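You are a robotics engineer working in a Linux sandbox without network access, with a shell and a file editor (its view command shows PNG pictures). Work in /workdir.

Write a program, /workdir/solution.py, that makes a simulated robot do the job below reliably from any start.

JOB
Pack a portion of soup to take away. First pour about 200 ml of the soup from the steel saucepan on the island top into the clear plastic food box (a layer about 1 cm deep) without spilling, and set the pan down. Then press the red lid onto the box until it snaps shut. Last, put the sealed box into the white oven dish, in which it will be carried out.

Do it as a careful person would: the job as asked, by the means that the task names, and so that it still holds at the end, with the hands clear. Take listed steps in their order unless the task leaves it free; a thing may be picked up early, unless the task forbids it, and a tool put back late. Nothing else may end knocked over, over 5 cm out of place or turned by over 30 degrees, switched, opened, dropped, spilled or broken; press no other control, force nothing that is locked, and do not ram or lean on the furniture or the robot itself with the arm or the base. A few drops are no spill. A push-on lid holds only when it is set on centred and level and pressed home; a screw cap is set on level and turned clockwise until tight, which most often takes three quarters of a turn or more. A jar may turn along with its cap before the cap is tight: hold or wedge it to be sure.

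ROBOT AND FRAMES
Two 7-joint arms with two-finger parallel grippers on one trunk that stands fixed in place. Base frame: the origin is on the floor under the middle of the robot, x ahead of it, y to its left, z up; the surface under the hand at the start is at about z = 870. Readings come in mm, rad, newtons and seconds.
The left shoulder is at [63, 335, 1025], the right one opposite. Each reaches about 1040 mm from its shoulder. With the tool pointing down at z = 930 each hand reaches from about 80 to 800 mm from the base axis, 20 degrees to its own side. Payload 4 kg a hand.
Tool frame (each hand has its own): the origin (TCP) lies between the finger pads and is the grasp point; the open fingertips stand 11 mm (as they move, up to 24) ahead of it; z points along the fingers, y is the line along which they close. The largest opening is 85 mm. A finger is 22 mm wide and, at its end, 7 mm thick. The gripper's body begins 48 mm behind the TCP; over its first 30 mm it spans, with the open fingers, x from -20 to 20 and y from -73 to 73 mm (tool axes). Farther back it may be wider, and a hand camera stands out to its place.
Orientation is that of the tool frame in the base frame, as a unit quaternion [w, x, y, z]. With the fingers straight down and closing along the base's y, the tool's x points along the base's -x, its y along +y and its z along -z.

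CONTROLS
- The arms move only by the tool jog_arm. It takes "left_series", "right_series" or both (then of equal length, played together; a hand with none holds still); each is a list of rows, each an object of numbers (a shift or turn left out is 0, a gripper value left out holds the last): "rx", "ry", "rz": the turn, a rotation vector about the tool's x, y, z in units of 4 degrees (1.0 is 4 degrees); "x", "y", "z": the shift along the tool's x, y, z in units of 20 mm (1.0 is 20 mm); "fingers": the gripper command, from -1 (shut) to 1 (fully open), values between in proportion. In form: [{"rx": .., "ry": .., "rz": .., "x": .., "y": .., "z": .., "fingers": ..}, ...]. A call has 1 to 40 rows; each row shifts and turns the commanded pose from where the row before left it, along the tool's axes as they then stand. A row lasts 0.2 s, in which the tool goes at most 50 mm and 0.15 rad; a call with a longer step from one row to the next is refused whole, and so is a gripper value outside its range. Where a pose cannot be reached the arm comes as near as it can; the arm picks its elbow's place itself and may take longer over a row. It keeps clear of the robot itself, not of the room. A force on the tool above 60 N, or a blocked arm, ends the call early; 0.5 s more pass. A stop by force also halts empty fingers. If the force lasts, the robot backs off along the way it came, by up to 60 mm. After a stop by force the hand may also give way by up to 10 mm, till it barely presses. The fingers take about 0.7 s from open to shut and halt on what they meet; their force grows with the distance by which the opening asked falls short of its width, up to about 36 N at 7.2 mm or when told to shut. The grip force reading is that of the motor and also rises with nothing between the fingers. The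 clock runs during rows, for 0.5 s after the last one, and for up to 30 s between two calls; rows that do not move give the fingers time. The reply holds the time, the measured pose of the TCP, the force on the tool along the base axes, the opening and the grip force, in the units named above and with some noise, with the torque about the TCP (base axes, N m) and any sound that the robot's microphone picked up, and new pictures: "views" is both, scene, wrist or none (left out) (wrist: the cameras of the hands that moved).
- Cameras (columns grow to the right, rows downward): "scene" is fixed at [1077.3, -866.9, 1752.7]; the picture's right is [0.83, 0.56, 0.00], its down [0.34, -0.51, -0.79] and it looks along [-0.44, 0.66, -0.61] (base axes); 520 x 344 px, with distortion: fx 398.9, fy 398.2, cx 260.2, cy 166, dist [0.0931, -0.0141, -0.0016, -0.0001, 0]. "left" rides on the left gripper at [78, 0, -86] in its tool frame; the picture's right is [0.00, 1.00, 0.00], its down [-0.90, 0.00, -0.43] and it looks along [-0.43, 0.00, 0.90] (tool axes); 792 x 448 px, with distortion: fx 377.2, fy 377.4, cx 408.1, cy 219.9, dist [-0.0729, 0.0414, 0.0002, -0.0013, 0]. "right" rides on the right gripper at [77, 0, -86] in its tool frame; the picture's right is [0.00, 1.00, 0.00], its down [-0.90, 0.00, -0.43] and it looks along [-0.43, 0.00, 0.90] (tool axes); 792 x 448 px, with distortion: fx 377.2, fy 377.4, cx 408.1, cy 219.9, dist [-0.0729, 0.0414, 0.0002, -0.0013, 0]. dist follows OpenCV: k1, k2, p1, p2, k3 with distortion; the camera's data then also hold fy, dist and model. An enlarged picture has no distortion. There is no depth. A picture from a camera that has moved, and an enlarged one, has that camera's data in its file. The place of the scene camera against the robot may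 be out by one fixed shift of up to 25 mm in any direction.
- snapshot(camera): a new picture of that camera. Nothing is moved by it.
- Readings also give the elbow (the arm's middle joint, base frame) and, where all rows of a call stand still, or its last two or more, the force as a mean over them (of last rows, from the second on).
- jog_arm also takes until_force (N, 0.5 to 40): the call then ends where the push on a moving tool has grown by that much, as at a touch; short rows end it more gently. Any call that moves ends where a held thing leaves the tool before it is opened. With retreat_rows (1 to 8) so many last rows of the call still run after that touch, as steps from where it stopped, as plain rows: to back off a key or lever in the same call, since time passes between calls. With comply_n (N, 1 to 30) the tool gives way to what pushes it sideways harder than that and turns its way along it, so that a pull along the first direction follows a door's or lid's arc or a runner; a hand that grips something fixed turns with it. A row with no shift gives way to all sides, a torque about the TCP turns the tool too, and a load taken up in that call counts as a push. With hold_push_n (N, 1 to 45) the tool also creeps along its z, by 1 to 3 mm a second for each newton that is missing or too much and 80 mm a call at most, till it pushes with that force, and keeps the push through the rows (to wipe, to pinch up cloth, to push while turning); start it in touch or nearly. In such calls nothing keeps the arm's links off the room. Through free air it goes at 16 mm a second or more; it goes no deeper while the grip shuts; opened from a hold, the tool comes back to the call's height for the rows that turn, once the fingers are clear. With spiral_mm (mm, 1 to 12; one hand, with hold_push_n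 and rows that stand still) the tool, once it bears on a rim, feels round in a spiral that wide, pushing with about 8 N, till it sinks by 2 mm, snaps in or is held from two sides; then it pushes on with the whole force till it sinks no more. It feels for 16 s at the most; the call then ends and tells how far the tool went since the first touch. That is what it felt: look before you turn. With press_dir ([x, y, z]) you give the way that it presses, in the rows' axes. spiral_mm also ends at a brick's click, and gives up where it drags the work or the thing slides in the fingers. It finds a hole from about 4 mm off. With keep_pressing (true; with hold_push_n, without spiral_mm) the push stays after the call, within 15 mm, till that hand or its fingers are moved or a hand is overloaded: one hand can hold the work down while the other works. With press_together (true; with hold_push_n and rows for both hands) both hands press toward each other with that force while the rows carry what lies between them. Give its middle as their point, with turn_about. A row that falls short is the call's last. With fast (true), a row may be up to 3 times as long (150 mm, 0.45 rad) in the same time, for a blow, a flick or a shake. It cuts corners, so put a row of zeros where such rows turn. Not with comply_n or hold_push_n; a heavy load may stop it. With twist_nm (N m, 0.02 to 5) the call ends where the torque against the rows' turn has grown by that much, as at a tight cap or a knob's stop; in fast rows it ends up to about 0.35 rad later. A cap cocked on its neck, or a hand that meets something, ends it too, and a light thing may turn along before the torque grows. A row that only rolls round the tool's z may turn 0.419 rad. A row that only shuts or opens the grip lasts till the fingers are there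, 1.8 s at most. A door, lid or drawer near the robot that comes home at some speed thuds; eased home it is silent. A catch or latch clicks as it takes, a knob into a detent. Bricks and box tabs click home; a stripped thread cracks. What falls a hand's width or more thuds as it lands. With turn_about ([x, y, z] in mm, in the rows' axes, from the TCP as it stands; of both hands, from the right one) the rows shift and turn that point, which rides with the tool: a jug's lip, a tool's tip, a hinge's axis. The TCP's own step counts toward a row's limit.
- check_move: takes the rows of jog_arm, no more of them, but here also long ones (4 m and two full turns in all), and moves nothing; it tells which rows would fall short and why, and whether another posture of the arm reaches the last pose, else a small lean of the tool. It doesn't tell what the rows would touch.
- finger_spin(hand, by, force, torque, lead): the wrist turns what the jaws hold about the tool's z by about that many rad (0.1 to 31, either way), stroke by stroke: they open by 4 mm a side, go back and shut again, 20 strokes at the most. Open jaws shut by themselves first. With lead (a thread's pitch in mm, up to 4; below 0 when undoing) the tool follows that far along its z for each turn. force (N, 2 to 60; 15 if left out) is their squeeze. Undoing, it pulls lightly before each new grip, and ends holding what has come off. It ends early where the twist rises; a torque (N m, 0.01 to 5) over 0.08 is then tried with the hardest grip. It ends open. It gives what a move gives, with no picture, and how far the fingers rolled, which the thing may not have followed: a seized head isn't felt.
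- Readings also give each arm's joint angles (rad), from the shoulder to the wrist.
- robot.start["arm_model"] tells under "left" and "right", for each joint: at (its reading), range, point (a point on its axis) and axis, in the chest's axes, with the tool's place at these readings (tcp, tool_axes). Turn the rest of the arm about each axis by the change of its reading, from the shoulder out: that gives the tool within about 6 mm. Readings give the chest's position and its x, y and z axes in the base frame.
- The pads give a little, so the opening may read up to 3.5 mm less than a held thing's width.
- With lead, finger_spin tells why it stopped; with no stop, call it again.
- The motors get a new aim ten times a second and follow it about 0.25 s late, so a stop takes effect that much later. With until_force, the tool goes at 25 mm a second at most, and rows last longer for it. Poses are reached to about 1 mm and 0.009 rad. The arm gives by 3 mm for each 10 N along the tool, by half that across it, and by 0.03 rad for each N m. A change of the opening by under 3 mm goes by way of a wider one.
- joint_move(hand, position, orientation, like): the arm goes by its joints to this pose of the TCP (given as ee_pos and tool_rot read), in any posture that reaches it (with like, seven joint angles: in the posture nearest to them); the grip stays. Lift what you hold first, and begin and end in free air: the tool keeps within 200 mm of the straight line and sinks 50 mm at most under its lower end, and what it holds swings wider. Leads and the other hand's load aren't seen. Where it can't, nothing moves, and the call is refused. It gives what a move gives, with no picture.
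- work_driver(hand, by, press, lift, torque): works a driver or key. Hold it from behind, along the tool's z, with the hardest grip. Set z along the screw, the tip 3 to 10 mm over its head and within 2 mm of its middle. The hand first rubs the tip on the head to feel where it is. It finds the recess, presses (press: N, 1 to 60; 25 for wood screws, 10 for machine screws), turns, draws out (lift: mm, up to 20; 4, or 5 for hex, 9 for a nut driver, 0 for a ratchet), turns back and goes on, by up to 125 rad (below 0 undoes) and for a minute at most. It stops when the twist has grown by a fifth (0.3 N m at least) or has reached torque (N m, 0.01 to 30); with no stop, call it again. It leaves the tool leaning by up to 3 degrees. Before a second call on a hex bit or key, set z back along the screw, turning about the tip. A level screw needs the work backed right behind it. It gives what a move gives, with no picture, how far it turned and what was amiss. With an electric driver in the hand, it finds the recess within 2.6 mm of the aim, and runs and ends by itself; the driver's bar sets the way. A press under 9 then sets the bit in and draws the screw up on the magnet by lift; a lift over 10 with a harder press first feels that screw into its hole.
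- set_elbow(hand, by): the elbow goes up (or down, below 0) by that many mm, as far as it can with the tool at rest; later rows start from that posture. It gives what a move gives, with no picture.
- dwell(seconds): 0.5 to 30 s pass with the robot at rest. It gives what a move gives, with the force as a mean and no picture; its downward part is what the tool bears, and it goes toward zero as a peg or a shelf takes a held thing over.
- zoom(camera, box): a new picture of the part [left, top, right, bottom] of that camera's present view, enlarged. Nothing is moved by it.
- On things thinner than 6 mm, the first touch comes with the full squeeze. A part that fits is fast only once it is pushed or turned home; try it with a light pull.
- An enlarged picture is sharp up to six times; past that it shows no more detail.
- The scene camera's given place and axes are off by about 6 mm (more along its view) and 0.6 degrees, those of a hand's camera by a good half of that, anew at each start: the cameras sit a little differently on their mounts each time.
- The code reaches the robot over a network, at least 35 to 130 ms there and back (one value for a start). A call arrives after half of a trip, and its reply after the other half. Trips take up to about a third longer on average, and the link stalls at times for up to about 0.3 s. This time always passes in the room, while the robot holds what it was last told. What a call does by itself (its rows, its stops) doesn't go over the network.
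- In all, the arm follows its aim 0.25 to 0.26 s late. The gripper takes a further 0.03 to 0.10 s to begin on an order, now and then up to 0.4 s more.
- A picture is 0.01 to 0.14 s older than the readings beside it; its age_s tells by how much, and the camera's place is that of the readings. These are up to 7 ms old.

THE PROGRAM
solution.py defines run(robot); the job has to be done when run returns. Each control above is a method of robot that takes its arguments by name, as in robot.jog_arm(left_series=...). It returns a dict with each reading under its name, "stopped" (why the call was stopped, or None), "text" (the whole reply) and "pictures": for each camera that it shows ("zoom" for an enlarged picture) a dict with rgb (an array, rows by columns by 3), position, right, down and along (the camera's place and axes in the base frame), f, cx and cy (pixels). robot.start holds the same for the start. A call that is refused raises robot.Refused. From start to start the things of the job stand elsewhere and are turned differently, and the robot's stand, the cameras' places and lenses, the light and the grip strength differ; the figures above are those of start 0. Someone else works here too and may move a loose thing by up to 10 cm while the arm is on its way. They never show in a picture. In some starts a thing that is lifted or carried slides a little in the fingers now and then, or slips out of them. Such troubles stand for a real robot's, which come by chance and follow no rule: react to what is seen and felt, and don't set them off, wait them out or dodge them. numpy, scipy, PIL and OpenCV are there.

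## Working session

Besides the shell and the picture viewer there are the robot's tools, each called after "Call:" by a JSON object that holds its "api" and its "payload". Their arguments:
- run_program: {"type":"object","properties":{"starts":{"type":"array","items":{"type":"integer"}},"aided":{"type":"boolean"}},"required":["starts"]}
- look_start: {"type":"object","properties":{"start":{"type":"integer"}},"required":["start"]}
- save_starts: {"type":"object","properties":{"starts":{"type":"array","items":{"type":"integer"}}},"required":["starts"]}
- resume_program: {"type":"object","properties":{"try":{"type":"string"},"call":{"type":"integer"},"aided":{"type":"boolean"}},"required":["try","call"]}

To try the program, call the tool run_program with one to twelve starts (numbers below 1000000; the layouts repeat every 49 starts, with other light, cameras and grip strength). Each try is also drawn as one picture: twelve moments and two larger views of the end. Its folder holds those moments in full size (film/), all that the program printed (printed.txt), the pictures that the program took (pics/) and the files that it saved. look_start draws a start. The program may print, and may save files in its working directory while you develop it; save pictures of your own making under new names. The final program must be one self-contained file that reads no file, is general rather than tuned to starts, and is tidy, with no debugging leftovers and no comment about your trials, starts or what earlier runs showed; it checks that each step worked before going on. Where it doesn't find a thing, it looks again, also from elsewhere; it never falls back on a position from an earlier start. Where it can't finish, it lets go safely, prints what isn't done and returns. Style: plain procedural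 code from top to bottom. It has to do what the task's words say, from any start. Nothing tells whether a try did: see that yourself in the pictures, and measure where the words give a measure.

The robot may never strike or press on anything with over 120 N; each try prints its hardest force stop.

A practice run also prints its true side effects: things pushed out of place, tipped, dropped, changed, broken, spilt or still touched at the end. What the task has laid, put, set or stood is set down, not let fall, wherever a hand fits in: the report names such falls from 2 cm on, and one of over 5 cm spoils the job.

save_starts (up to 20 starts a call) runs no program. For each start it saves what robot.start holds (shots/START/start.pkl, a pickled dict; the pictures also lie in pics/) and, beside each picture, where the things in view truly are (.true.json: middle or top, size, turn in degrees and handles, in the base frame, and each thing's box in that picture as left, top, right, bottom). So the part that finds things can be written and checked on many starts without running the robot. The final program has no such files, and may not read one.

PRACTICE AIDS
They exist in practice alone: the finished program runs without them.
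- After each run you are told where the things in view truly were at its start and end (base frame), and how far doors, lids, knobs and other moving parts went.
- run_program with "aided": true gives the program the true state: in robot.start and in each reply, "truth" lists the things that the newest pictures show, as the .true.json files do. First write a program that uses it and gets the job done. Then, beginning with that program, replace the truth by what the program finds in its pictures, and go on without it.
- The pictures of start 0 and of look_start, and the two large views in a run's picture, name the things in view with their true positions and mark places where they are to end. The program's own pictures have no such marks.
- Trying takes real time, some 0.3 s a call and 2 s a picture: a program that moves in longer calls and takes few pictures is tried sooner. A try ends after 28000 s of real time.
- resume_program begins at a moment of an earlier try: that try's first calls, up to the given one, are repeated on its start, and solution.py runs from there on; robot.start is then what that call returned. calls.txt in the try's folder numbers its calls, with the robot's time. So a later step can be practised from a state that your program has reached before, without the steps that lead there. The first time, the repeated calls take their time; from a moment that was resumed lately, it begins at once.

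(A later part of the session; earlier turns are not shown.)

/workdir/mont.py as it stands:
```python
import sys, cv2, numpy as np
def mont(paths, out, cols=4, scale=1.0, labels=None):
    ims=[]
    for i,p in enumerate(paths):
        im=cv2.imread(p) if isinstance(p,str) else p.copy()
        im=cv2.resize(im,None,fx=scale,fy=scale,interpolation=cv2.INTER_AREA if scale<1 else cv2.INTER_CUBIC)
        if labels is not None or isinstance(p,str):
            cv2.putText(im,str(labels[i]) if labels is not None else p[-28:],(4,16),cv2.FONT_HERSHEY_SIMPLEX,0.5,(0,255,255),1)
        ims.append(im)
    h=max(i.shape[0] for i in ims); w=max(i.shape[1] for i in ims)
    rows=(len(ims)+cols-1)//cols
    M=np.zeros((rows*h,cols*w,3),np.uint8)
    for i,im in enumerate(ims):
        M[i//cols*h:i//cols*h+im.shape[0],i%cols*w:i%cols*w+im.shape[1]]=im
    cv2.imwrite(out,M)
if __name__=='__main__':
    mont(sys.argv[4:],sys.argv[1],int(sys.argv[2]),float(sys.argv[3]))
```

View /workdir/view/a.png

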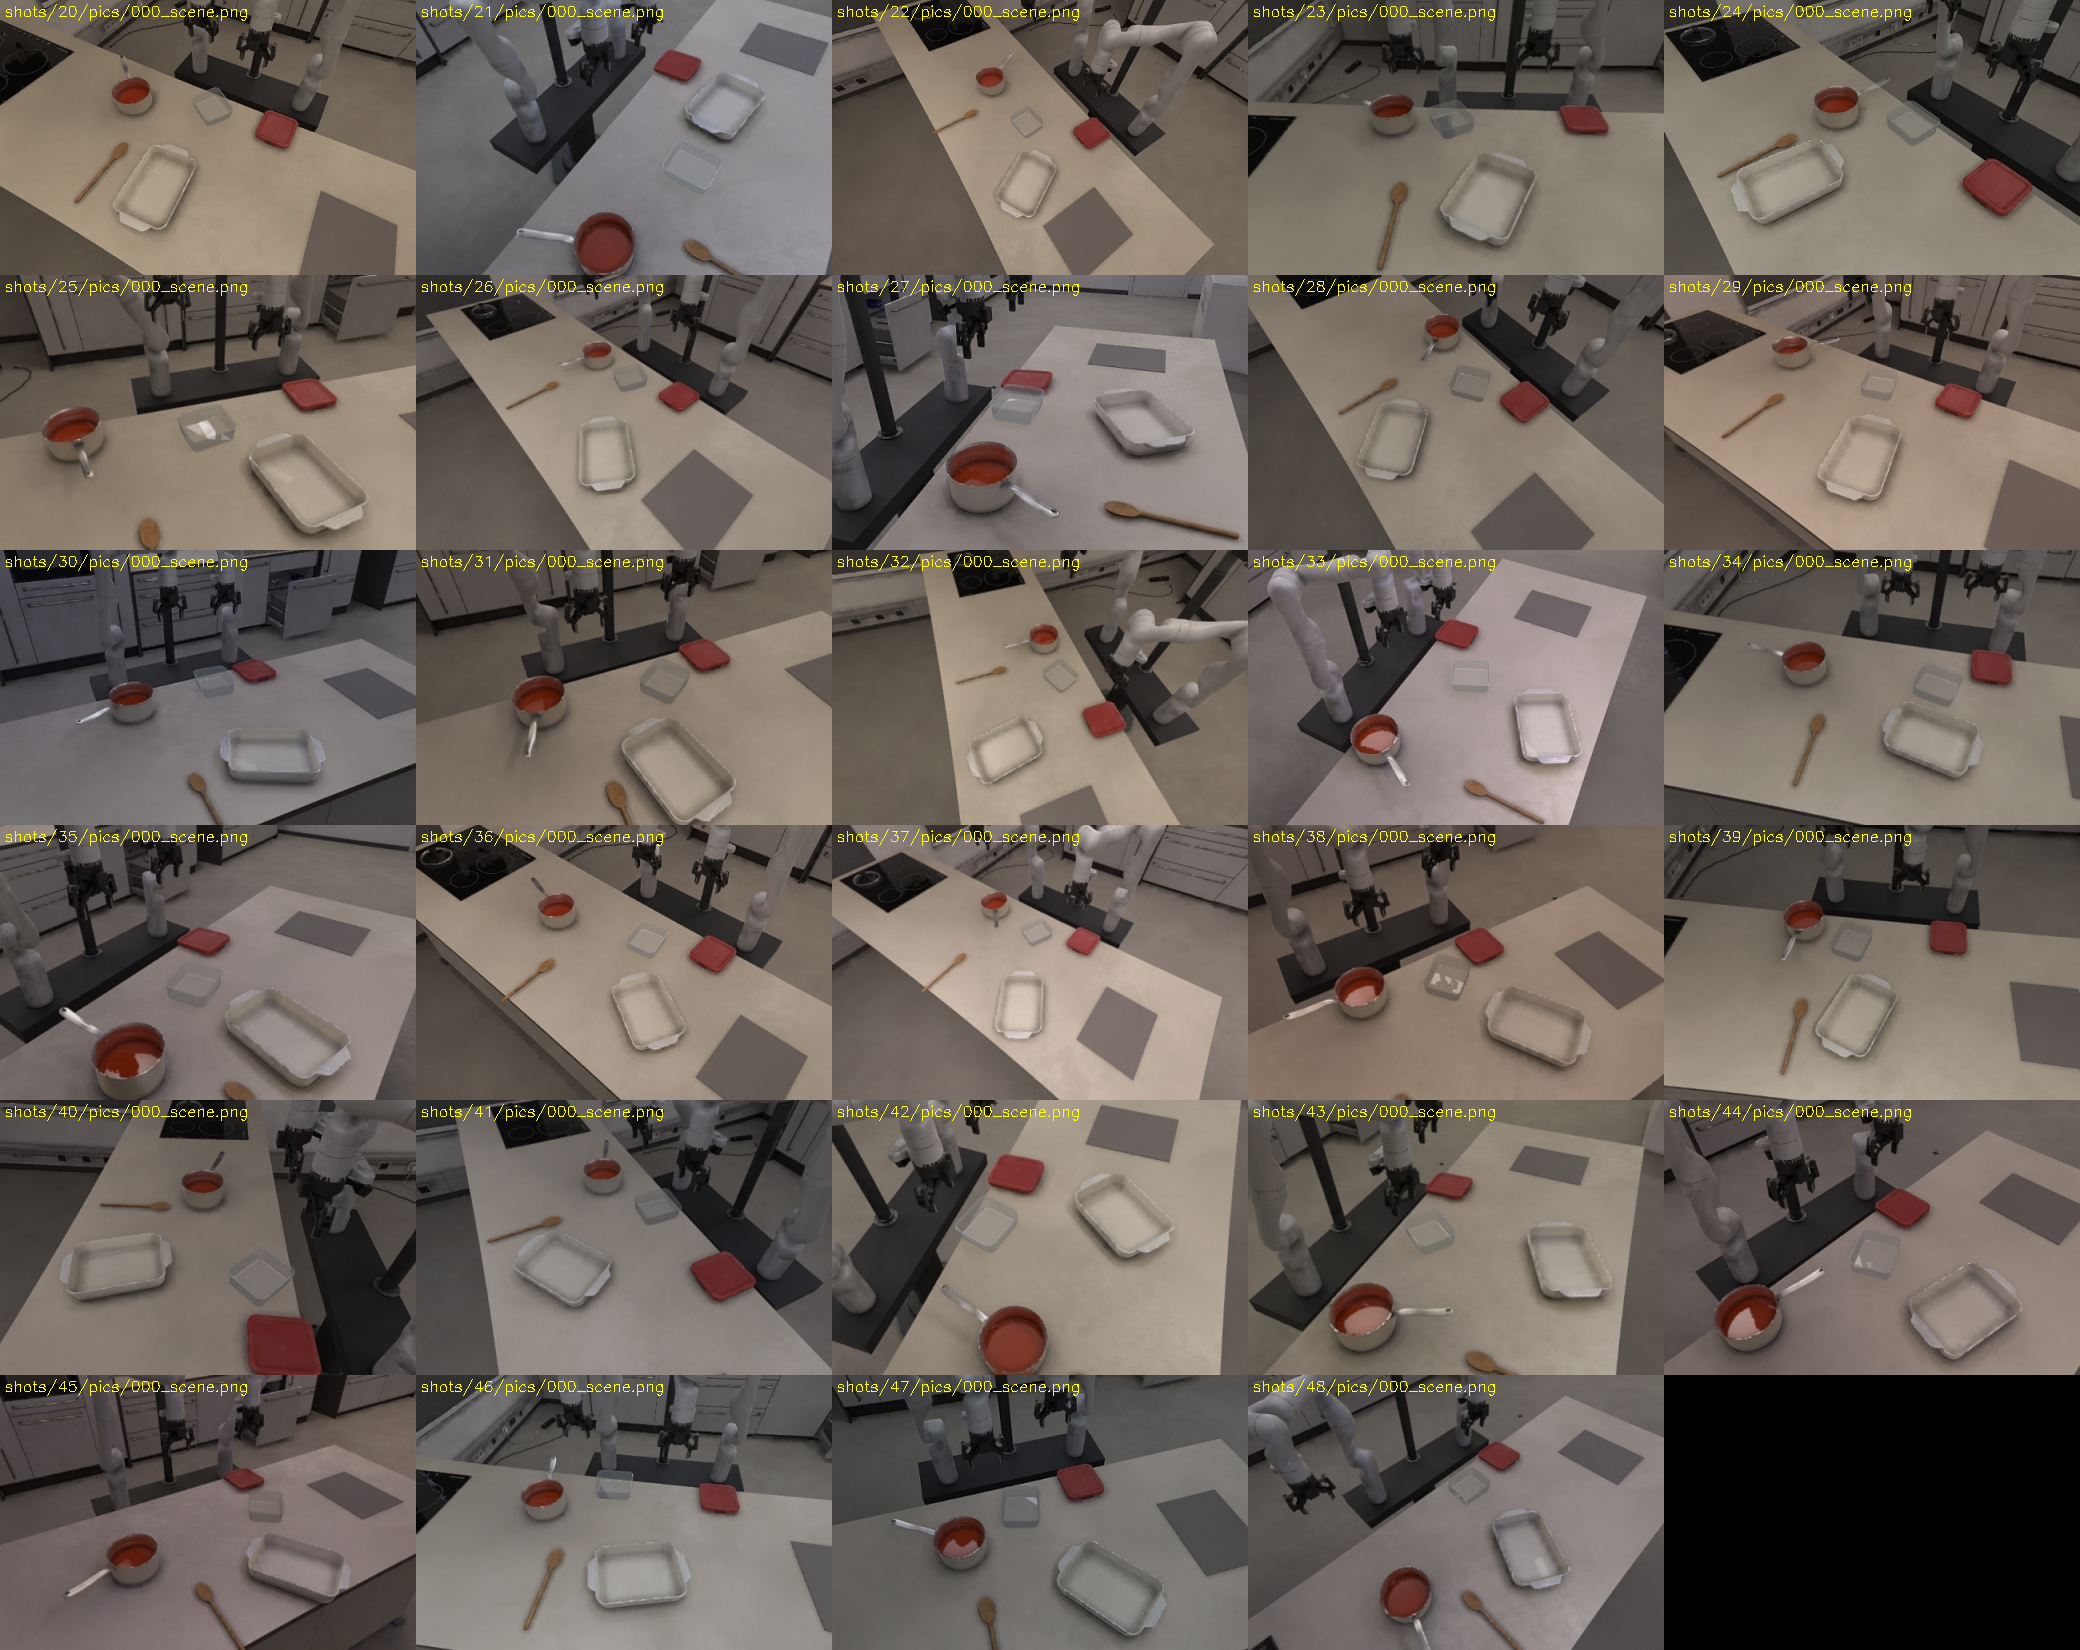

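```bash
cd /workdir; cat > lib0.py <<'E'
import numpy as np, cv2, pickle, time
from scipy.spatial.transform import Rotation as Rot
np.set_printoptions(precision=2, suppress=True, linewidth=200)
UP=np.array([0,0,1.])
def unit(v):
    v=np.asarray(v,float); return v/np.linalg.norm(v)
def rv(v): return Rot.from_rotvec(v).as_matrix()
def logm(R): return Rot.from_matrix(R).as_rotvec()
def rz(a): return rv([0,0,a])
def hdir(a): return np.array([np.cos(a),np.sin(a),0])
def frame(z,x):
    z=unit(z); x=np.asarray(x,float); x=unit(x-z*(x@z)); return np.column_stack([x,np.cross(z,x),z])
def quat(R):
    q=Rot.from_matrix(R).as_quat(); return [float(q[3]),float(q[0]),float(q[1]),float(q[2])]
S={}
def note(r):
    S['r']=r
    for t in r.get('truth') or []: S.setdefault('T',{})[t['name']]=t
    return r
def pose(h):
    r=S['r']; q=r[h+'_tool_rot']
    return np.array(r[h+'_ee_pos'],float),Rot.from_quat([q[1],q[2],q[3],q[0]]).as_matrix()
def rows_to(p,R,p1,R1,step=40,turn=0.12,n=None):
    w=logm(R.T@R1)
    n=n or max(1,int(np.ceil(max(np.linalg.norm(p1-p)/step,np.linalg.norm(w)/turn))))
    rows=[]
    for i in range(n):
        d=(R@rv(w*i/n)).T@(p1-p)/n/20; t=np.degrees(w/n)/4
        rows.append(dict(x=d[0],y=d[1],z=d[2],rx=t[0],ry=t[1],rz=t[2]))
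    return [{k:float(v) for k,v in r.items()} for r in rows]
def show(h,tag=''):
    r=S['r']; p,R=pose(h)
    print(f"{tag} t={r['time']:.1f} {h} p={p} z={R[:,2]} x={R[:,0]} F={r[h+'_contact_force']} M={r[h+'_torque']} w={r[h+'_gripper_width']} g={r[h+'_finger_force']} stop={r['stopped']}")
def go(robot,h,p1,R1=None,fingers=None,step=40,turn=0.12,**kw):
    p,R=pose(h); R1=R if R1 is None else R1
    rows=rows_to(p,R,np.array(p1,float),R1,step,turn)
    if fingers is not None: rows[0]['fingers']=fingers
    for i in range(0,len(rows),40):
        r=note(robot.jog_arm(**{h+'_series':rows[i:i+40]},**kw))
        if r['stopped']: break
    p,R=pose(h)
    show(h,f'go err={np.linalg.norm(p-p1):.1f},{np.degrees(np.linalg.norm(logm(R.T@R1))):.1f}')
    return r
def grip(robot,h,f,n=1):
    r=note(robot.jog_arm(**{h+'_series':[{'fingers':f}]*n})); show(h,'grip'); return r
def jm(robot,h,p,R,like=None):
    kw={} if like is None else {'like':[float(x) for x in like]}
    try:
        r=note(robot.joint_move(hand=h,position=[float(x) for x in p],orientation=quat(R),**kw)); show(h,'jm'); print('   q',r[h+'_joint angles']); return r
    except robot.Refused as e:
        print('refused',e); return None
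CAMP=np.array([78,0,-86.]); CAMR=np.column_stack([[0,1,0],unit([-.9025,0,-.4308]),unit([-.4308,0,.9025])])
def cam_pose(c,along,up):
    Rc=frame(along,np.cross(-np.asarray(up,float),along))
    R=Rc@CAMR.T
    return np.asarray(c,float)-R@CAMP,R
def snap(robot,cam,name=None):
    r=note(robot.snapshot(camera=cam)); p=r['pictures'][cam]
    if name: pickle.dump(dict(pic=p,truth=S.get('T'),r={k:v for k,v in r.items() if k!='pictures'}),open(name+'.pkl','wb'))
    return p
def zoom(robot,cam,box,name=None):
    r=note(robot.zoom(camera=cam,box=[int(b) for b in box])); p=r['pictures']['zoom']
    if name: pickle.dump(dict(pic=p,truth=S.get('T'),r={k:v for k,v in r.items() if k!='pictures'}),open(name+'.pkl','wb'))
    return p
E
cat > build0.sh <<'E'
#!/bin/bash
cat lib0.py "$@" > solution.py
E
chmod +x build0.sh
cat > e1.py <<'E'
def run(robot):
    note(robot.start); T=S['T']; print(T)
    lid=np.array(T['lid']['centre']); box=np.array(T['food box']['centre']); pan=np.array(T['saucepan']['centre'])
    # top views
    p,R=cam_pose(lid+[0,0,260],[0,0,-1],[-1,0,0]); go(robot,'left',p,R); snap(robot,'left','lidtop'); print(S['r']['text'])
    p,R=cam_pose(box+[0,0,280],[0,0,-1],[-1,0,0]); go(robot,'right',p,R); snap(robot,'right','boxtop')
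    p,R=cam_pose(pan+[0,0,380],[0,0,-1],[-1,0,0]); go(robot,'right',p,R); snap(robot,'right','pantop')
    r=note(robot.dwell(seconds=5)); print(r['text'])
    r=note(robot.dwell(seconds=5)); print(r['text'])
    r=robot.check_move(right_series=[{'x':-30}]); print(r)
    for nm in ['lid','food box','saucepan']:
        b=[t for t in robot.start['truth'] if t['name']==nm]
        print(b)
    zoom(robot,'scene',[230,110,310,165],'zl')
    zoom(robot,'scene',[215,150,305,215],'zb')
    zoom(robot,'scene',[65,205,225,305],'zp')
    zoom(robot,'scene',[305,175,455,275],'zd')
E
./build0.sh e1.py
```

```text
(no output)
```

Call:
{"api": "run_program", "payload": {"starts": [0], "aided": true}}

```text
start 0: the program crashed; ended at 2 s after 2 calls; force stops 0; side effects: none; picture: runs/004_start0/film.png
truly, at the start (base frame, mm): saucepan middle [480.0, -446.0, 919.0], turned -134.0 degrees; food box middle [522.0, -12.0, 900.0], turned -88.0 degrees; oven dish middle [909.0, 31.0, 900.0], turned -129.0 degrees; lid middle [390.0, 270.0, 883.0], turned 180.0 degrees
truly, at the end (base frame, mm): saucepan middle [480.0, -446.0, 919.0], turned -134.0 degrees; food box middle [522.0, -12.0, 900.0], turned -88.0 degrees; oven dish middle [909.0, 31.0, 900.0], turned -129.0 degrees; lid middle [390.0, 270.0, 883.0], turned 180.0 degrees
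{'saucepan': {'name': 'saucepan', 'centre': [480.0, -446.0, 919.0], 'size': [344.0, 178.0, 97.0], 'yaw': -134.0, 'tilt': 0, 'foot_top_z': [870.0, 967.0], 'handles': [[404.0, -524.0, 955.0]]}, 'food box': {'name': 'food box', 'centre': [522.0, -12.0, 900.0], 'size': [177.0, 157.0, 61.0], 'yaw': -88.0, 'tilt': 0, 'foot_top_z': [870.0, 931.0]}, 'oven dish': {'name': 'oven dish', 'centre': [909.0, 31.0, 900.0], 'size': [350.0, 220.0, 60.0], 'yaw': -129.0, 'tilt': 0, 'foot_top_z': [870.0, 930.0], 'handles': [[1014.0, 161.0, 926.0], [804.0, -99.0, 926.0]]}, 'lid': {'name': 'lid', 'centre': [390.0, 270.0, 883.0], 'size': [185.0, 165.0, 17.0], 'yaw': 180.0, 'tilt': 4, 'foot_top_z': [869.0, 897.0]}}
go err=2.9,0.2 t=2.0 left p=[ 426.2  269.9 1032.3] z=[-0.43 -0.   -0.9 ] x=[-0.9  -0.    0.43] F=[0.2, 0.8, 0.1] M=[0.0, 0.04, -0.02] w=85.3 g=0.0 stop=None
taken
Traceback (most recent call last):
  File "solution.py", line 70, in run
    p,R=cam_pose(box+[0,0,280],[0,0,-1],[-1,0,0]); go(robot,'right',p,R); snap(robot,'right','boxtop')
                                                   ~~^^^^^^^^^^^^^^^^^^^
  File "solution.py", line 35, in go
    p,R=pose(h); R1=R if R1 is None else R1
        ~~~~^^^
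  File "solution.py", line 21, in pose
    r=S['r']; q=r[h+'_tool_rot']
                ~^^^^^^^^^^^^^^^
KeyError: 'right_tool_rot'
```

```bash
cd /workdir; sed -i "s/    S\['r'\]=r$/    if 'left_ee_pos' in r or 'right_ee_pos' in r: S['r']={**S.get('r',{}),**r}/" lib0.py; sed -i "s/r={k:v for k,v in r.items() if k!='pictures'}/r={k:v for k,v in S['r'].items() if k!='pictures'}/" lib0.py; ./build0.sh e1.py; ls runs/004_start0 runs/004_start0/*; cat runs/004_start0/calls.txt
```

```text
runs/004_start0/calls.txt
runs/004_start0/film.png
runs/004_start0/lidtop.pkl
runs/004_start0/printed.txt
runs/004_start0/solution.py

runs/004_start0:
calls.txt
film
film.png
lidtop.pkl
pics
printed.txt
solution.py

runs/004_start0/film:
00_0s.png
01_0s.png
02_0s.png
03_0s.png
04_0s.png
05_0s.png
06_2s.png
07_2s.png
08_2s.png
09_2s.png
10_2s.png
11_2s.png

runs/004_start0/pics:
000_left.json
000_left.png
000_right.json
000_right.png
000_scene.json
000_scene.png
002_left.json
002_left.png
1 2.0 s jog_arm
2 2.0 s snapshot
```

Call:
{"api": "run_program", "payload": {"starts": [0], "aided": true}}

```text
start 0: the program ran to its end; ended at 18 s after 13 calls; force stops 0; side effects: none; picture: runs/005_start0/film.png
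truly, at the start (base frame, mm): saucepan middle [480.0, -446.0, 919.0], turned -134.0 degrees; food box middle [522.0, -12.0, 900.0], turned -88.0 degrees; oven dish middle [909.0, 31.0, 900.0], turned -129.0 degrees; lid middle [390.0, 270.0, 883.0], turned 180.0 degrees
truly, at the end (base frame, mm): saucepan middle [480.0, -446.0, 919.0], turned -134.0 degrees; food box middle [522.0, -12.0, 900.0], turned -88.0 degrees; oven dish middle [909.0, 31.0, 900.0], turned -129.0 degrees; lid middle [390.0, 270.0, 883.0], turned 180.0 degrees
s: [0.234, 0.754, -0.342, 0.648, 0.066, 2.053, 2.639]
right_elbow: [339.6, -270.6, 1332.2]
chest position: [0.0, 0.0, 1024.8]
chest axes: [[1.0, 0.0, 0.0], [0.0, 1.0, 0.0], [0.0, 0.0, 1.0]]
time: 18.0
left_ee_pos: [426.1, 269.7, 1032.8]
left_tool_rot: [-0.221, 0.0, 0.975, 0.001]
left_contact_force: [1.1, -0.1, -0.3]
left_mean force: [0.04, -0.01, 0.02]
left_torque: [0.03, 0.01, -0.04]
left_gripper_width: 85.3
left_finger_force: 0.1
left_joint angles: [0.126, 0.496, 0.016, 1.342, -0.056, 1.747, 3.032]
left_elbow: [259.3, 309.8, 1395.9]
right_ee_pos: [516.0, -127.5, 1102.3]
right_tool_rot: [-0.163, 0.002, 0.987, 0.006]
right_contact_force: [-0.1, -0.8, 0.7]
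right_mean force: [0.06, 0.14, -0.09]
right_torque: [-0.05, -0.01, 0.0]
right_gripper_width: 85.0
right_finger_force: 0.2
right_joint angles: [0.234, 0.754, -0.342, 0.648, 0.066, 2.053, 2.639]
right_elbow: [339.6, -270.6, 1332.2]
chest position: [0.0, 0.0, 1024.8]
chest axes: [[1.0, 0.0, 0.0], [0.0, 1.0, 0.0], [0.0, 0.0, 1.0]]
{'stopped': None, 'text': 'right hand would fall short: row 1 (row 1: joint 6 at its end (1 is at the shoulder); short by 593.0 mm and 0.0 rad; no clear posture reaches the last pose from here)', 'right hand would fall short': 'row 1 (row 1: joint 6 at its end (1 is at the shoulder); short by 593.0 mm and 0.0 rad; no clear posture reaches the last pose from here)', 'truth': [{'name': 'saucepan', 'centre': [480.0, -446.0, 919.0], 'size': [344.0, 178.0, 97.0], 'yaw': -134.0, 'tilt': 0, 'foot_top_z': [870.0, 967.0], 'handles': [[404.0, -524.0, 955.0]]}, {'name': 'food box', 'centre': [522.0, -12.0, 900.0], 'size': [177.0, 157.0, 61.0], 'yaw': -88.0, 'tilt': 0, 'foot_top_z': [870.0, 931.0]}, {'name': 'oven dish', 'centre': [909.0, 31.0, 900.0], 'size': [350.0, 220.0, 60.0], 'yaw': -129.0, 'tilt': 0, 'foot_top_z': [870.0, 930.0], 'handles': [[1014.0, 161.0, 926.0], [804.0, -99.0, 926.0]]}, {'name': 'lid', 'centre': [390.0, 270.0, 883.0], 'size': [185.0, 165.0, 17.0], 'yaw': 180.0, 'tilt': 4, 'foot_top_z': [869.0, 897.0]}], 'pictures': {}}
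[{'name': 'lid', 'centre': [390.0, 270.0, 883.0], 'size': [185.0, 165.0, 17.0], 'yaw': 180.0, 'tilt': 4, 'foot_top_z': [869.0, 897.0]}]
[{'name': 'food box', 'centre': [522.0, -12.0, 900.0], 'size': [177.0, 157.0, 61.0], 'yaw': -88.0, 'tilt': 0, 'foot_top_z': [870.0, 931.0]}]
[{'name': 'saucepan', 'centre': [480.0, -446.0, 919.0], 'size': [344.0, 178.0, 97.0], 'yaw': -134.0, 'tilt': 0, 'foot_top_z': [870.0, 967.0], 'handles': [[404.0, -524.0, 955.0]]}]
```

```bash
cd /workdir; R=runs/005_start0; head -40 $R/printed.txt | cut -c1-250 | grep -v "^{"; ls $R/pics; cat $R/pics/*zoom.json | head -c 600; python3 mont.py view/a.png 2 1 $(ls $R/pics/*.png | grep -v 000_)
```

```text
go err=2.2,0.1 t=2.0 left p=[ 425.4  270.3 1032.4] z=[-0.43  0.   -0.9 ] x=[-0.9   0.    0.43] F=[0.2, 0.8, 0.2] M=[0.0, 0.03, -0.02] w=85.3 g=0.0 stop=None
time: 2.0
left_ee_pos: [425.4, 270.3, 1032.4]
left_tool_rot: [-0.222, 0.0, 0.975, 0.0]
left_contact_force: [0.2, 0.8, 0.2]
left_torque: [0.0, 0.03, -0.02]
left_gripper_width: 85.3
left_finger_force: 0.0
left_joint angles: [0.126, 0.494, 0.016, 1.346, -0.056, 1.747, 3.033]
left_elbow: [259.3, 309.8, 1395.9]
right_ee_pos: [402.0, -223.3, 1141.8]
right_tool_rot: [0.001, 0.0, 1.0, 0.0]
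right_contact_force: [0.3, -0.6, 0.8]
right_torque: [0.01, -0.04, -0.01]
right_gripper_width: 85.0
right_finger_force: 0.0
right_joint angles: [-0.588, 0.251, -1.161, 1.415, 0.232, 1.621, 2.592]
right_elbow: [135.9, -392.2, 1433.0]
left joints allow a turn about the tool's z of: [0.873, -6.283]
chest position: [0.0, 0.0, 1024.8]
chest axes: [[1.0, 0.0, 0.0], [0.0, 1.0, 0.0], [0.0, 0.0, 1.0]]
go err=72.6,7.3 t=5.5 right p=[ 515.   -69.2 1088.1] z=[-0.31  0.01 -0.95] x=[-0.95 -0.    0.31] F=[0.6, 0.6, 0.6] M=[-0.02, 0.0, 0.0] w=85.0 g=0.0 stop=None
go err=329.6,6.8 t=6.8 right p=[ 516.  -127.7 1102.4] z=[-0.32  0.01 -0.95] x=[-0.95  0.    0.32] F=[-0.7, -0.3, -0.5] M=[0.01, 0.03, 0.01] w=85.0 g=0.0 stop=None
time: 12.4
left_ee_pos: [426.1, 269.7, 1032.8]
left_tool_rot: [-0.221, 0.0, 0.975, 0.001]
left_contact_force: [0.1, 0.1, 0.8]
left_mean force: [0.12, -0.03, 0.13]
left_torque: [-0.01, -0.02, -0.03]
left_gripper_width: 85.3
left_finger_force: 0.0
left_joint angles: [0.126, 0.496, 0.016, 1.342, -0.056, 1.747, 3.032]
left_elbow: [259.3, 309.8, 1395.9]
right_ee_pos: [516.0, -127.5, 1102.3]
right_tool_rot: [-0.163, 0.002, 0.987, 0.006]
right_contact_force: [-0.9, 0.1, 0.1]
right_mean force: [0.14, -0.01, 0.0]
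right_torque: [0.01, -0.03, -0.03]
right_gripper_width: 85.0
000_left.json
000_left.png
000_right.json
000_right.png
000_scene.json
000_scene.png
002_left.json
002_left.png
005_right.json
005_right.png
007_right.json
007_right.png
013_zoom.json
013_zoom.png
014_zoom.json
014_zoom.png
015_zoom.json
015_zoom.png
016_zoom.json
016_zoom.png
{"position": [1077.3, -866.9, 1752.7], "right": [0.8297, 0.5582, 0.0], "down": [0.3398, -0.5051, -0.7934], "along": [-0.4428, 0.6583, -0.6087], "f": 2513.8, "cx": 198.2, "cy": 352.7, "age_s": 0.102}{"position": [1077.3, -866.9, 1752.7], "right": [0.8297, 0.5582, 0.0], "down": [0.3398, -0.5051, -0.7934], "along": [-0.4428, 0.6583, -0.6087], "f": 2127.1, "cx": 261.0, "cy": 85.1, "age_s": 0.093}{"position": [1077.3, -866.9, 1752.7], "right": [0.8297, 0.5582, 0.0], "down": [0.3398, -0.5051, -0.7934], "along": [-0.4428, 0.6583, -0.6087], "f": 1326.8, "cx": 635.8, "cy": -119.9, "age_s": 0.096}{"posi
```

View /workdir/view/a.png

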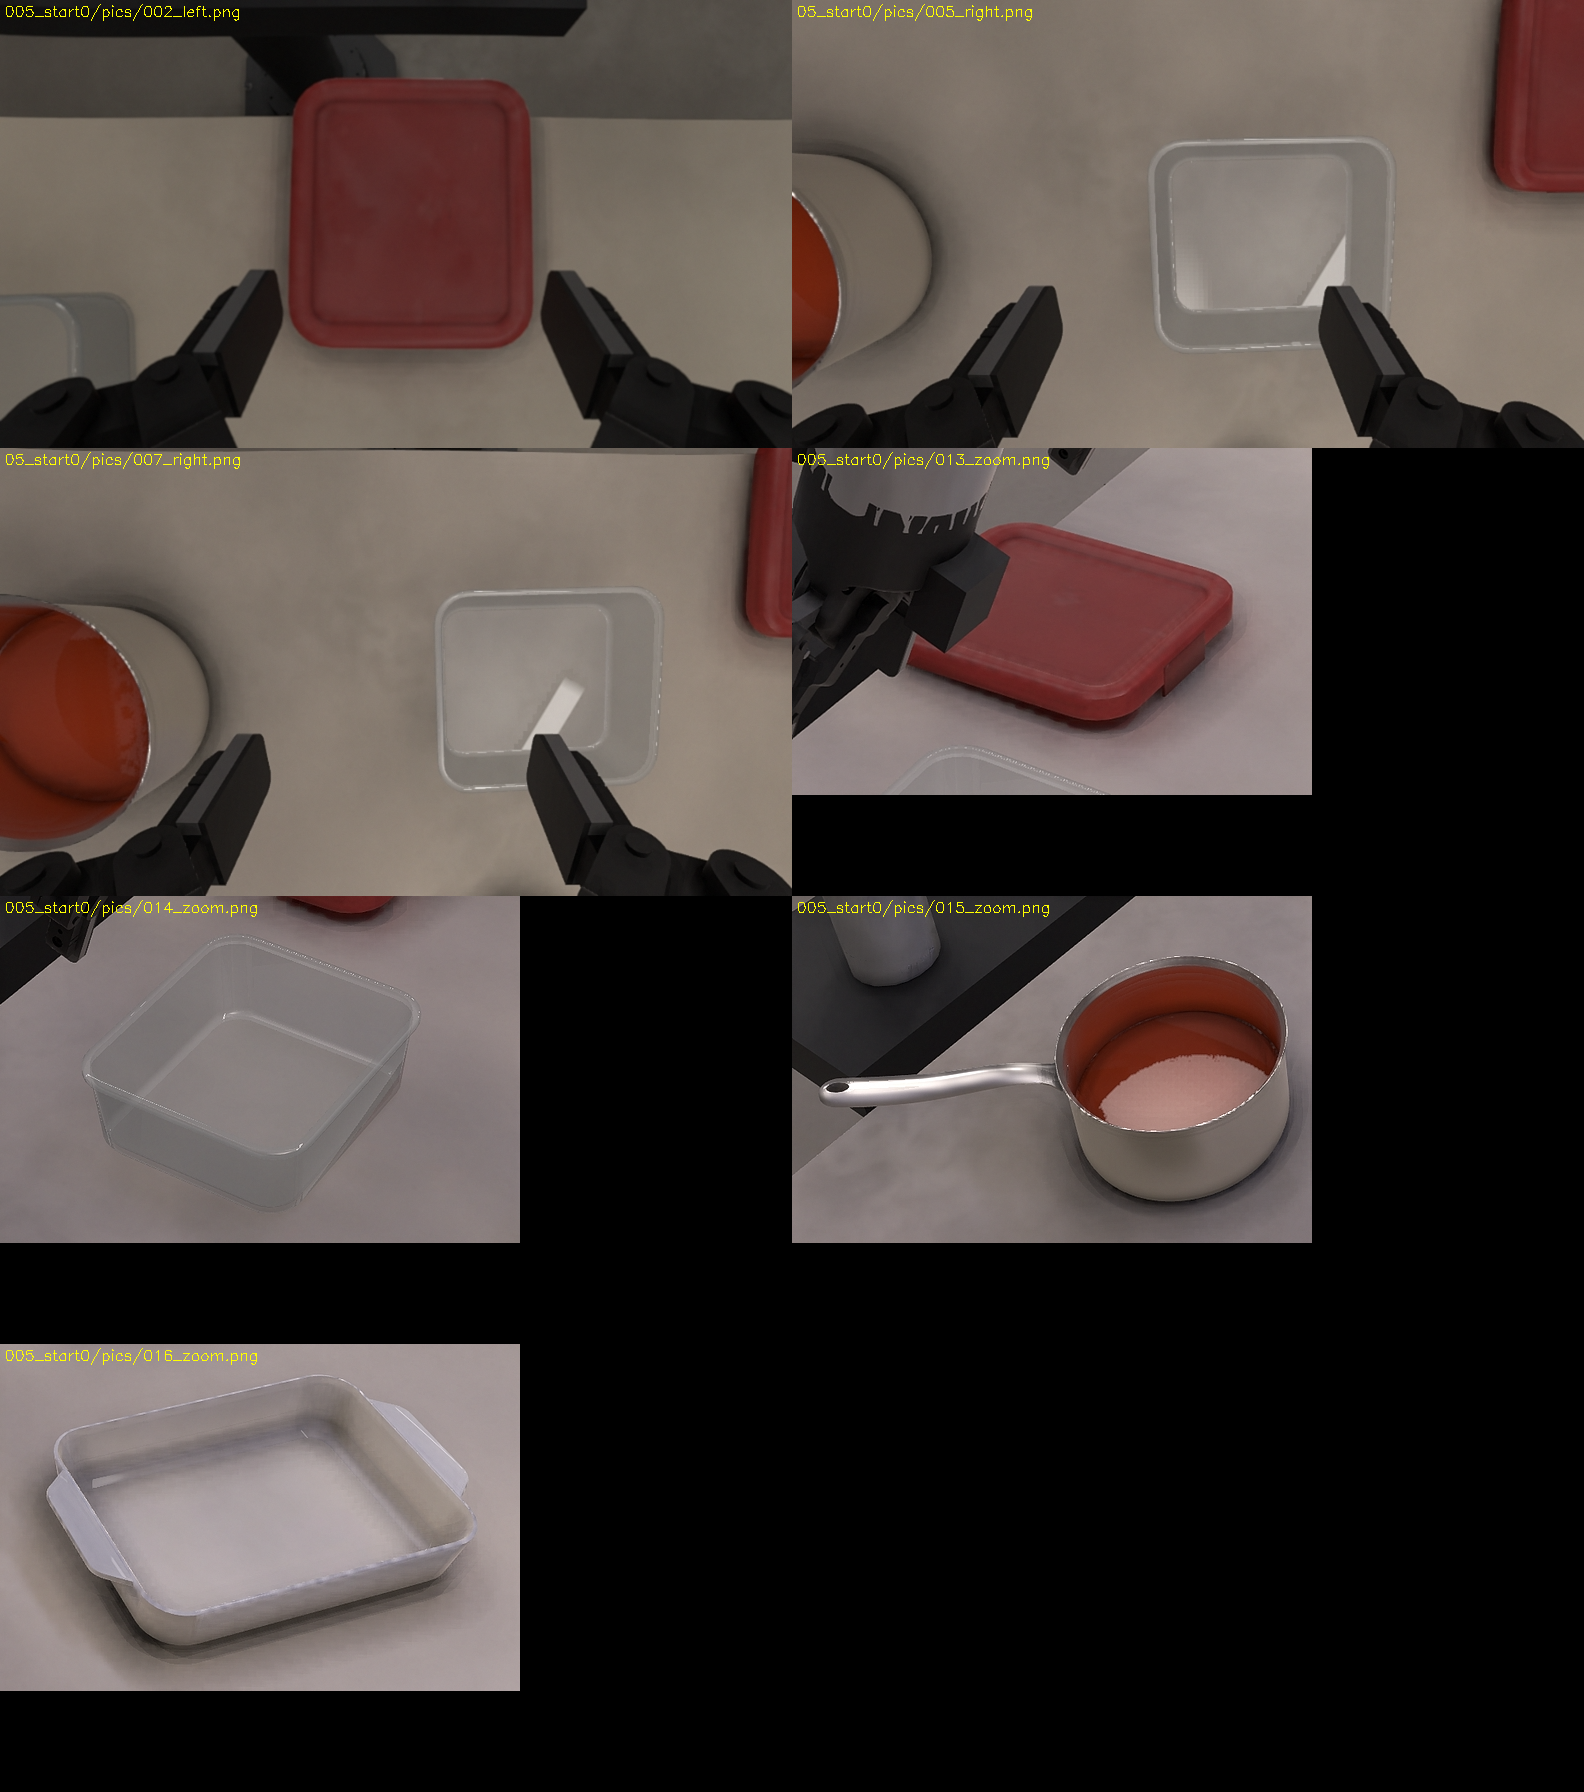

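```bash
cd /workdir; cat > kin0.py <<'E'
def skew(a): return np.array([[0,-a[2],a[1]],[a[2],0,-a[0]],[-a[1],a[0],0]])
def fk(h,q):
    """q: (n,7). Returns tcp, R, joint points (n,7,3), axes (n,7,3)."""
    m=S['model'][h]; n=len(q); R=np.tile(np.eye(3),(n,1,1)); t=np.zeros((n,3)); P=np.zeros((n,7,3)); A=np.zeros((n,7,3))
    for j in range(7):
        a=unit(m['axis'][j]); p=np.array(m['point'][j]); K=skew(a); d=(q[:,j]-m['at'][j])[:,None,None]
        P[:,j]=R@p+t; A[:,j]=R@a
        R=R@(np.eye(3)+np.sin(d)*K+(1-np.cos(d))*(K@K)); t=P[:,j]-R@p
    c=S['chest']
    return R@np.array(m['tcp'])+t+c,R@np.array(m['tool_axes']).T,P+c,A
def ik(h,p,R,q,its=60):
    rng=np.array(S['model'][h]['range']); q=q.copy()
    for i in range(its):
        pp,RR,P,A=fk(h,q)
        e=np.hstack([(p-pp)/300,Rot.from_matrix(R@RR.transpose(0,2,1)).as_rotvec()])
        J=np.concatenate([np.cross(A,pp[:,None]-P)/300,A],2).transpose(0,2,1)
        mar=np.minimum(q-rng[:,0],rng[:,1]-q)
        g=0.15*np.sign(rng.mean(1)-q)*np.clip(0.6-mar,0,1)*(i<its-8)
        e2=e-(J@g[...,None])[...,0]
        dq=(J.transpose(0,2,1)@np.linalg.solve(J@J.transpose(0,2,1)+0.003*np.eye(6),e2[...,None]))[...,0]+g
        dq/=np.maximum(1,np.abs(dq).max(1,keepdims=True)/0.5)
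        q=np.clip(q+dq,rng[:,0],rng[:,1])
    return q,np.linalg.norm(e,axis=1),np.minimum(q-rng[:,0],rng[:,1]-q).min(1),P
def init(robot):
    note(robot.start); S['chest']=np.array(robot.start['chest position'])
    S['model']=robot.start.get('arm_model') or pickle.load(open('/workdir/shots/0/start.pkl','rb'))['arm_model']
def best_q(h,p,R,near=None):
    rng=np.array(S['model'][h]['range']); g=np.random.default_rng(0)
    q0=g.uniform(rng[:,0],rng[:,1],(60,7))*0.8
    cur=np.array(S['r'][h+'_joint angles']) if near is None else near; q0[0]=cur
    q,e,mar,P=ik(h,p,R,q0)
    sc=np.minimum(mar,0.4)-0.03*np.abs(q-cur).sum(1)-10*(e>0.01)-np.clip(1050-P[:,3,2],0,999)/100
    i=np.argmax(sc); return (q[i],mar[i]) if e[i]<0.01 else (None,0)
def jgo(robot,h,p,R):
    q,m=best_q(h,np.array(p,float),R); print('ik',q,m)
    return jm(robot,h,p,R,q)
E
cat > e2.py <<'E'
def look(robot,h,target,az,el,dist,name,ups=([0,0,1],[0,0,-1]),zs=()):
    d=-(np.cos(np.radians(el))*hdir(np.radians(az))+np.sin(np.radians(el))*UP)
    for up in ups:
        p,R=cam_pose(np.array(target)-d*dist,d,up)
        q,m=best_q(h,p,R)
        print(name,p,R[:,2],q,m)
        if q is None: continue
        hi=p.copy(); hi[2]=max(hi[2],1130)
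        p0,R0=pose(h)
        if p0[2]<1120: go(robot,h,[p0[0],p0[1],1130])
        qq,_=best_q(h,hi,R,q)
        if jm(robot,h,hi,R,qq) is None: continue
        go(robot,h,p,R); note(robot.dwell(seconds=0.5)); snap(robot,h,name)
        for i,b in enumerate(zs): zoom(robot,h,b,name+f'_z{i}')
        return
def run(robot):
    init(robot); T=S['T']
    lid=np.array(T['lid']['centre']); box=np.array(T['food box']['centre']); pan=np.array(T['saucepan']['centre']); dish=np.array(T['oven dish']['centre'])
    Z=[[208,110,608,336]]
    look(robot,'left',lid,-120,25,330,'lid1',zs=Z)
    look(robot,'left',box,100,22,340,'box1',zs=Z)
    look(robot,'left',dish,165,45,450,'dish1',zs=[[128,60,688,376]])
    go(robot,'left',pose('left')[0]+[-100,150,100])
    hd=np.array(T['saucepan']['handles'][0])
    look(robot,'right',hd,140,25,330,'pan1',zs=Z)
    look(robot,'right',hd,140,80,330,'pan2',ups=([1,0,0],[-1,0,0]),zs=Z)
    look(robot,'right',lid,-110,15,400,'lid2',zs=[[258,135,558,305]])
E
./build0.sh kin0.py e2.py; python3 - <<'E'
exec(open('lib0.py').read()+open('kin0.py').read())
d=pickle.load(open('shots/0/start.pkl','rb')); S['model']=d['arm_model']; S['chest']=np.array(d['chest position'])
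print(fk('right',np.array([[0.234, 0.754, -0.342, 0.648, 0.066, 2.053, 2.639]]))[:2], quat(fk('right',np.array([[0.234, 0.754, -0.342, 0.648, 0.066, 2.053, 2.639]]))[1][0]))
print(fk('left',np.array([[0.126, 0.496, 0.016, 1.342, -0.056, 1.747, 3.032]]))[:2])
for h in ['left','right']: print(fk(h,np.zeros((1,7))))
d=pickle.load(open('shots/16/start.pkl','rb')); print(d['text'])
E
```

```text
(array([[ 515.6 , -127.63, 1102.11]]), array([[[-0.95,  0.01, -0.32],
        [ 0.  ,  1.  ,  0.01],
        [ 0.32,  0.01, -0.95]]])) [-0.1642988827426885, 0.0019222405122741471, 0.9863899334748505, 0.0060894384303757515]
(array([[ 426.63,  270.2 , 1032.52]]), array([[[-0.9 , -0.  , -0.43],
        [-0.  ,  1.  , -0.  ],
        [ 0.43,  0.  , -0.9 ]]]))
(array([[  59.98,  328.71, 2069.4 ]]), array([[[-1., -0., -0.],
        [ 0., -1.,  0.],
        [-0.,  0.,  1.]]]), array([[[  60.  ,  330.  ,  896.4 ],
        [  59.99,  335.39, 1024.8 ],
        [  60.07,  341.72, 1235.18],
        [  60.04,  335.34, 1445.54],
        [  60.06,  329.04, 1653.93],
        [  60.03,  328.9 , 1759.9 ],
        [  60.  ,  328.69, 1927.4 ]]]), array([[[ 0.,  0., -1.],
        [-0.,  1.,  0.],
        [ 0.,  0.,  1.],
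        [ 0.,  1., -0.],
        [-0.,  0.,  1.],
        [ 0.,  1., -0.],
        [-0.,  0.,  1.]]]))
(array([[  60.  , -328.61, 2069.5 ]]), array([[[-1.,  0.,  0.],
        [-0., -1., -0.],
        [ 0., -0.,  1.]]]), array([[[  60.  , -330.  ,  896.4 ],
        [  60.  , -335.41, 1024.8 ],
        [  60.  , -341.76, 1235.16],
        [  59.96, -335.4 , 1445.57],
        [  60.02, -329.02, 1654.09],
        [  59.95, -328.81, 1760.  ],
        [  59.97, -328.66, 1927.5 ]]]), array([[[ 0.,  0.,  1.],
        [ 0.,  1.,  0.],
        [ 0.,  0., -1.],
        [ 0.,  1.,  0.],
        [ 0.,  0., -1.],
        [ 0.,  1.,  0.],
        [-0.,  0., -1.]]]))
time: 0.0
left_ee_pos: [416.9, 468.1, 1142.0]
left_tool_rot: [0.0, 0.0, 1.0, 0.0]
left_contact_force: [-0.1, 0.1, 0.0]
left_torque: [0.03, 0.02, -0.04]
left_gripper_width: 85.3
left_finger_force: 0.1
left_joint angles: [0.283, 0.19, 0.833, 1.393, -0.141, 1.618, -2.608]
left_elbow: [144.4, 313.5, 1439.3]
right_ee_pos: [375.0, 29.3, 1171.1]
right_tool_rot: [0.0, 0.0, 1.0, 0.0]
right_contact_force: [-0.3, 0.1, 0.0]
right_torque: [-0.03, -0.02, 0.04]
right_gripper_width: 85.2
right_finger_force: 0.0
right_joint angles: [0.86, 0.421, 0.023, 0.92, -0.01, 1.801, 2.3]
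right_elbow: [175.3, -200.8, 1409.9]
chest position: [0.0, 0.0, 1024.7]
chest axes: [[1.0, 0.0, 0.0], [0.0, 1.0, 0.0], [0.0, 0.0, 1.0]]
```

Call:
{"api": "run_program", "payload": {"starts": [0], "aided": true}}

```text
start 0: the program ran to its end; ended at 54 s after 35 calls; force stops 0; side effects: none; picture: runs/006_start0/film.png
truly, at the start (base frame, mm): saucepan middle [480.0, -446.0, 919.0], turned -134.0 degrees; food box middle [522.0, -12.0, 900.0], turned -88.0 degrees; oven dish middle [909.0, 31.0, 900.0], turned -129.0 degrees; lid middle [390.0, 270.0, 883.0], turned 180.0 degrees
truly, at the end (base frame, mm): saucepan middle [480.0, -446.0, 919.0], turned -134.0 degrees; food box middle [522.0, -12.0, 900.0], turned -88.0 degrees; oven dish middle [909.0, 31.0, 900.0], turned -129.0 degrees; lid middle [390.0, 270.0, 883.0], turned 180.0 degrees
3   99.1  1115.98] [ 0.91 -0.24 -0.33] [ 2.63 -0.92  1.49  2.05 -0.9  -1.19  1.46] 0.4219499945937044
go err=1.6,0.2 t=18.1 left p=[ 483.1  210.2 1128.8] z=[ 0.17 -0.98  0.06] x=[-0.01  0.06  1.  ] F=[-0.2, 0.8, -0.2] M=[-0.01, -0.02, -0.02] w=85.3 g=0.0 stop=None
jm t=24.6 left p=[ 654.8   98.9 1130.3] z=[ 0.91 -0.25 -0.34] x=[ 0.32 -0.09  0.94] F=[0.1, -0.1, 0.0] M=[-0.06, 0.0, 0.01] w=85.3 g=0.0 stop=None
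   q [2.608, -0.826, 1.531, 2.028, -0.949, -1.086, 1.431]
go err=0.7,0.2 t=25.3 left p=[ 655.2   99.3 1115.4] z=[ 0.91 -0.24 -0.33] x=[ 0.32 -0.09  0.94] F=[-0.4, 0.4, 0.2] M=[-0.02, 0.0, -0.03] w=85.3 g=0.1 stop=None
go err=2.0,0.3 t=28.4 left p=[ 553.5  248.3 1214.8] z=[ 0.91 -0.24 -0.33] x=[ 0.32 -0.09  0.94] F=[-0.3, -0.1, 0.8] M=[0.0, 0.02, -0.02] w=85.3 g=0.0 stop=None
pan1 [ 241.31 -387.48 1017.24] [ 0.77 -0.64  0.01] None 0
pan1 [ 262.9  -405.6  1077.68] [ 0.49 -0.41 -0.77] [-0.4  -0.71 -0.3   2.34  0.21  0.91  2.48] 0.19166795163337325
jm t=31.7 right p=[ 262.6 -405.2 1129.9] z=[ 0.49 -0.41 -0.77] x=[-0.59  0.5  -0.64] F=[-0.7, 0.4, 0.1] M=[0.02, -0.05, 0.0] w=85.0 g=0.0 stop=None
   q [-0.367, -0.709, -0.257, 2.178, 0.216, 1.072, 2.515]
go err=2.3,0.1 t=32.7 right p=[ 260.6 -406.  1077.5] z=[ 0.49 -0.41 -0.77] x=[-0.59  0.5  -0.64] F=[-0.1, 0.4, -0.1] M=[-0.02, 0.0, -0.01] w=85.0 g=0.1 stop=None
pan2 [ 341.85 -500.08 1166.06] [ 0.55 -0.09 -0.83] [-0.41 -0.36  0.29  1.9  -0.21  1.07  0.79] 0.627043936344639
go err=2.1,0.1 t=35.0 right p=[ 262.7 -405.6 1130.9] z=[ 0.49 -0.41 -0.77] x=[-0.59  0.5  -0.63] F=[0.3, 0.0, -0.8] M=[-0.01, 0.02, 0.0] w=85.0 g=0.0 stop=None
jm t=40.8 right p=[ 342.1 -500.1 1166. ] z=[ 0.55 -0.1  -0.83] x=[0.84 0.06 0.54] F=[0.2, -0.9, -0.3] M=[0.02, -0.01, -0.01] w=85.0 g=0.0 stop=None
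   q [-0.396, -0.358, 0.295, 1.906, -0.204, 1.07, 0.787]
go err=0.3,0.3 t=41.6 right p=[ 341.6 -500.1 1165.9] z=[ 0.55 -0.09 -0.83] x=[0.84 0.06 0.55] F=[0.9, 0.0, -0.3] M=[-0.02, 0.0, -0.01] w=85.0 g=0.1 stop=None
lid2 [291.64  -0.23 925.54] [0.34 0.92 0.18] None 0
lid2 [297.55  15.98 989.95] [ 0.26  0.71 -0.65] [-0.24  0.1  -0.96  2.45 -1.99  0.35 -0.72] 0.07694206743104326
jm t=51.2 right p=[ 297.5   16.4 1130.5] z=[ 0.26  0.71 -0.65] x=[-0.22 -0.61 -0.76] F=[1.0, -0.3, 0.0] M=[-0.05, -0.01, -0.01] w=85.0 g=0.0 stop=None
   q [-0.243, -0.302, -0.644, 2.121, -1.077, 0.867, -1.782]
go err=0.8,0.3 t=53.0 right p=[297.9  16.6 990.2] z=[ 0.26  0.72 -0.65] x=[-0.22 -0.61 -0.76] F=[0.2, 0.5, 0.2] M=[0.02, -0.03, -0.02] w=85.0 g=0.1 stop=None
```

```bash
cd /workdir; R=runs/006_start0; python3 mont.py view/a.png 2 1 $(ls $R/pics/*zoom.png)
```

```text
(no output)
```

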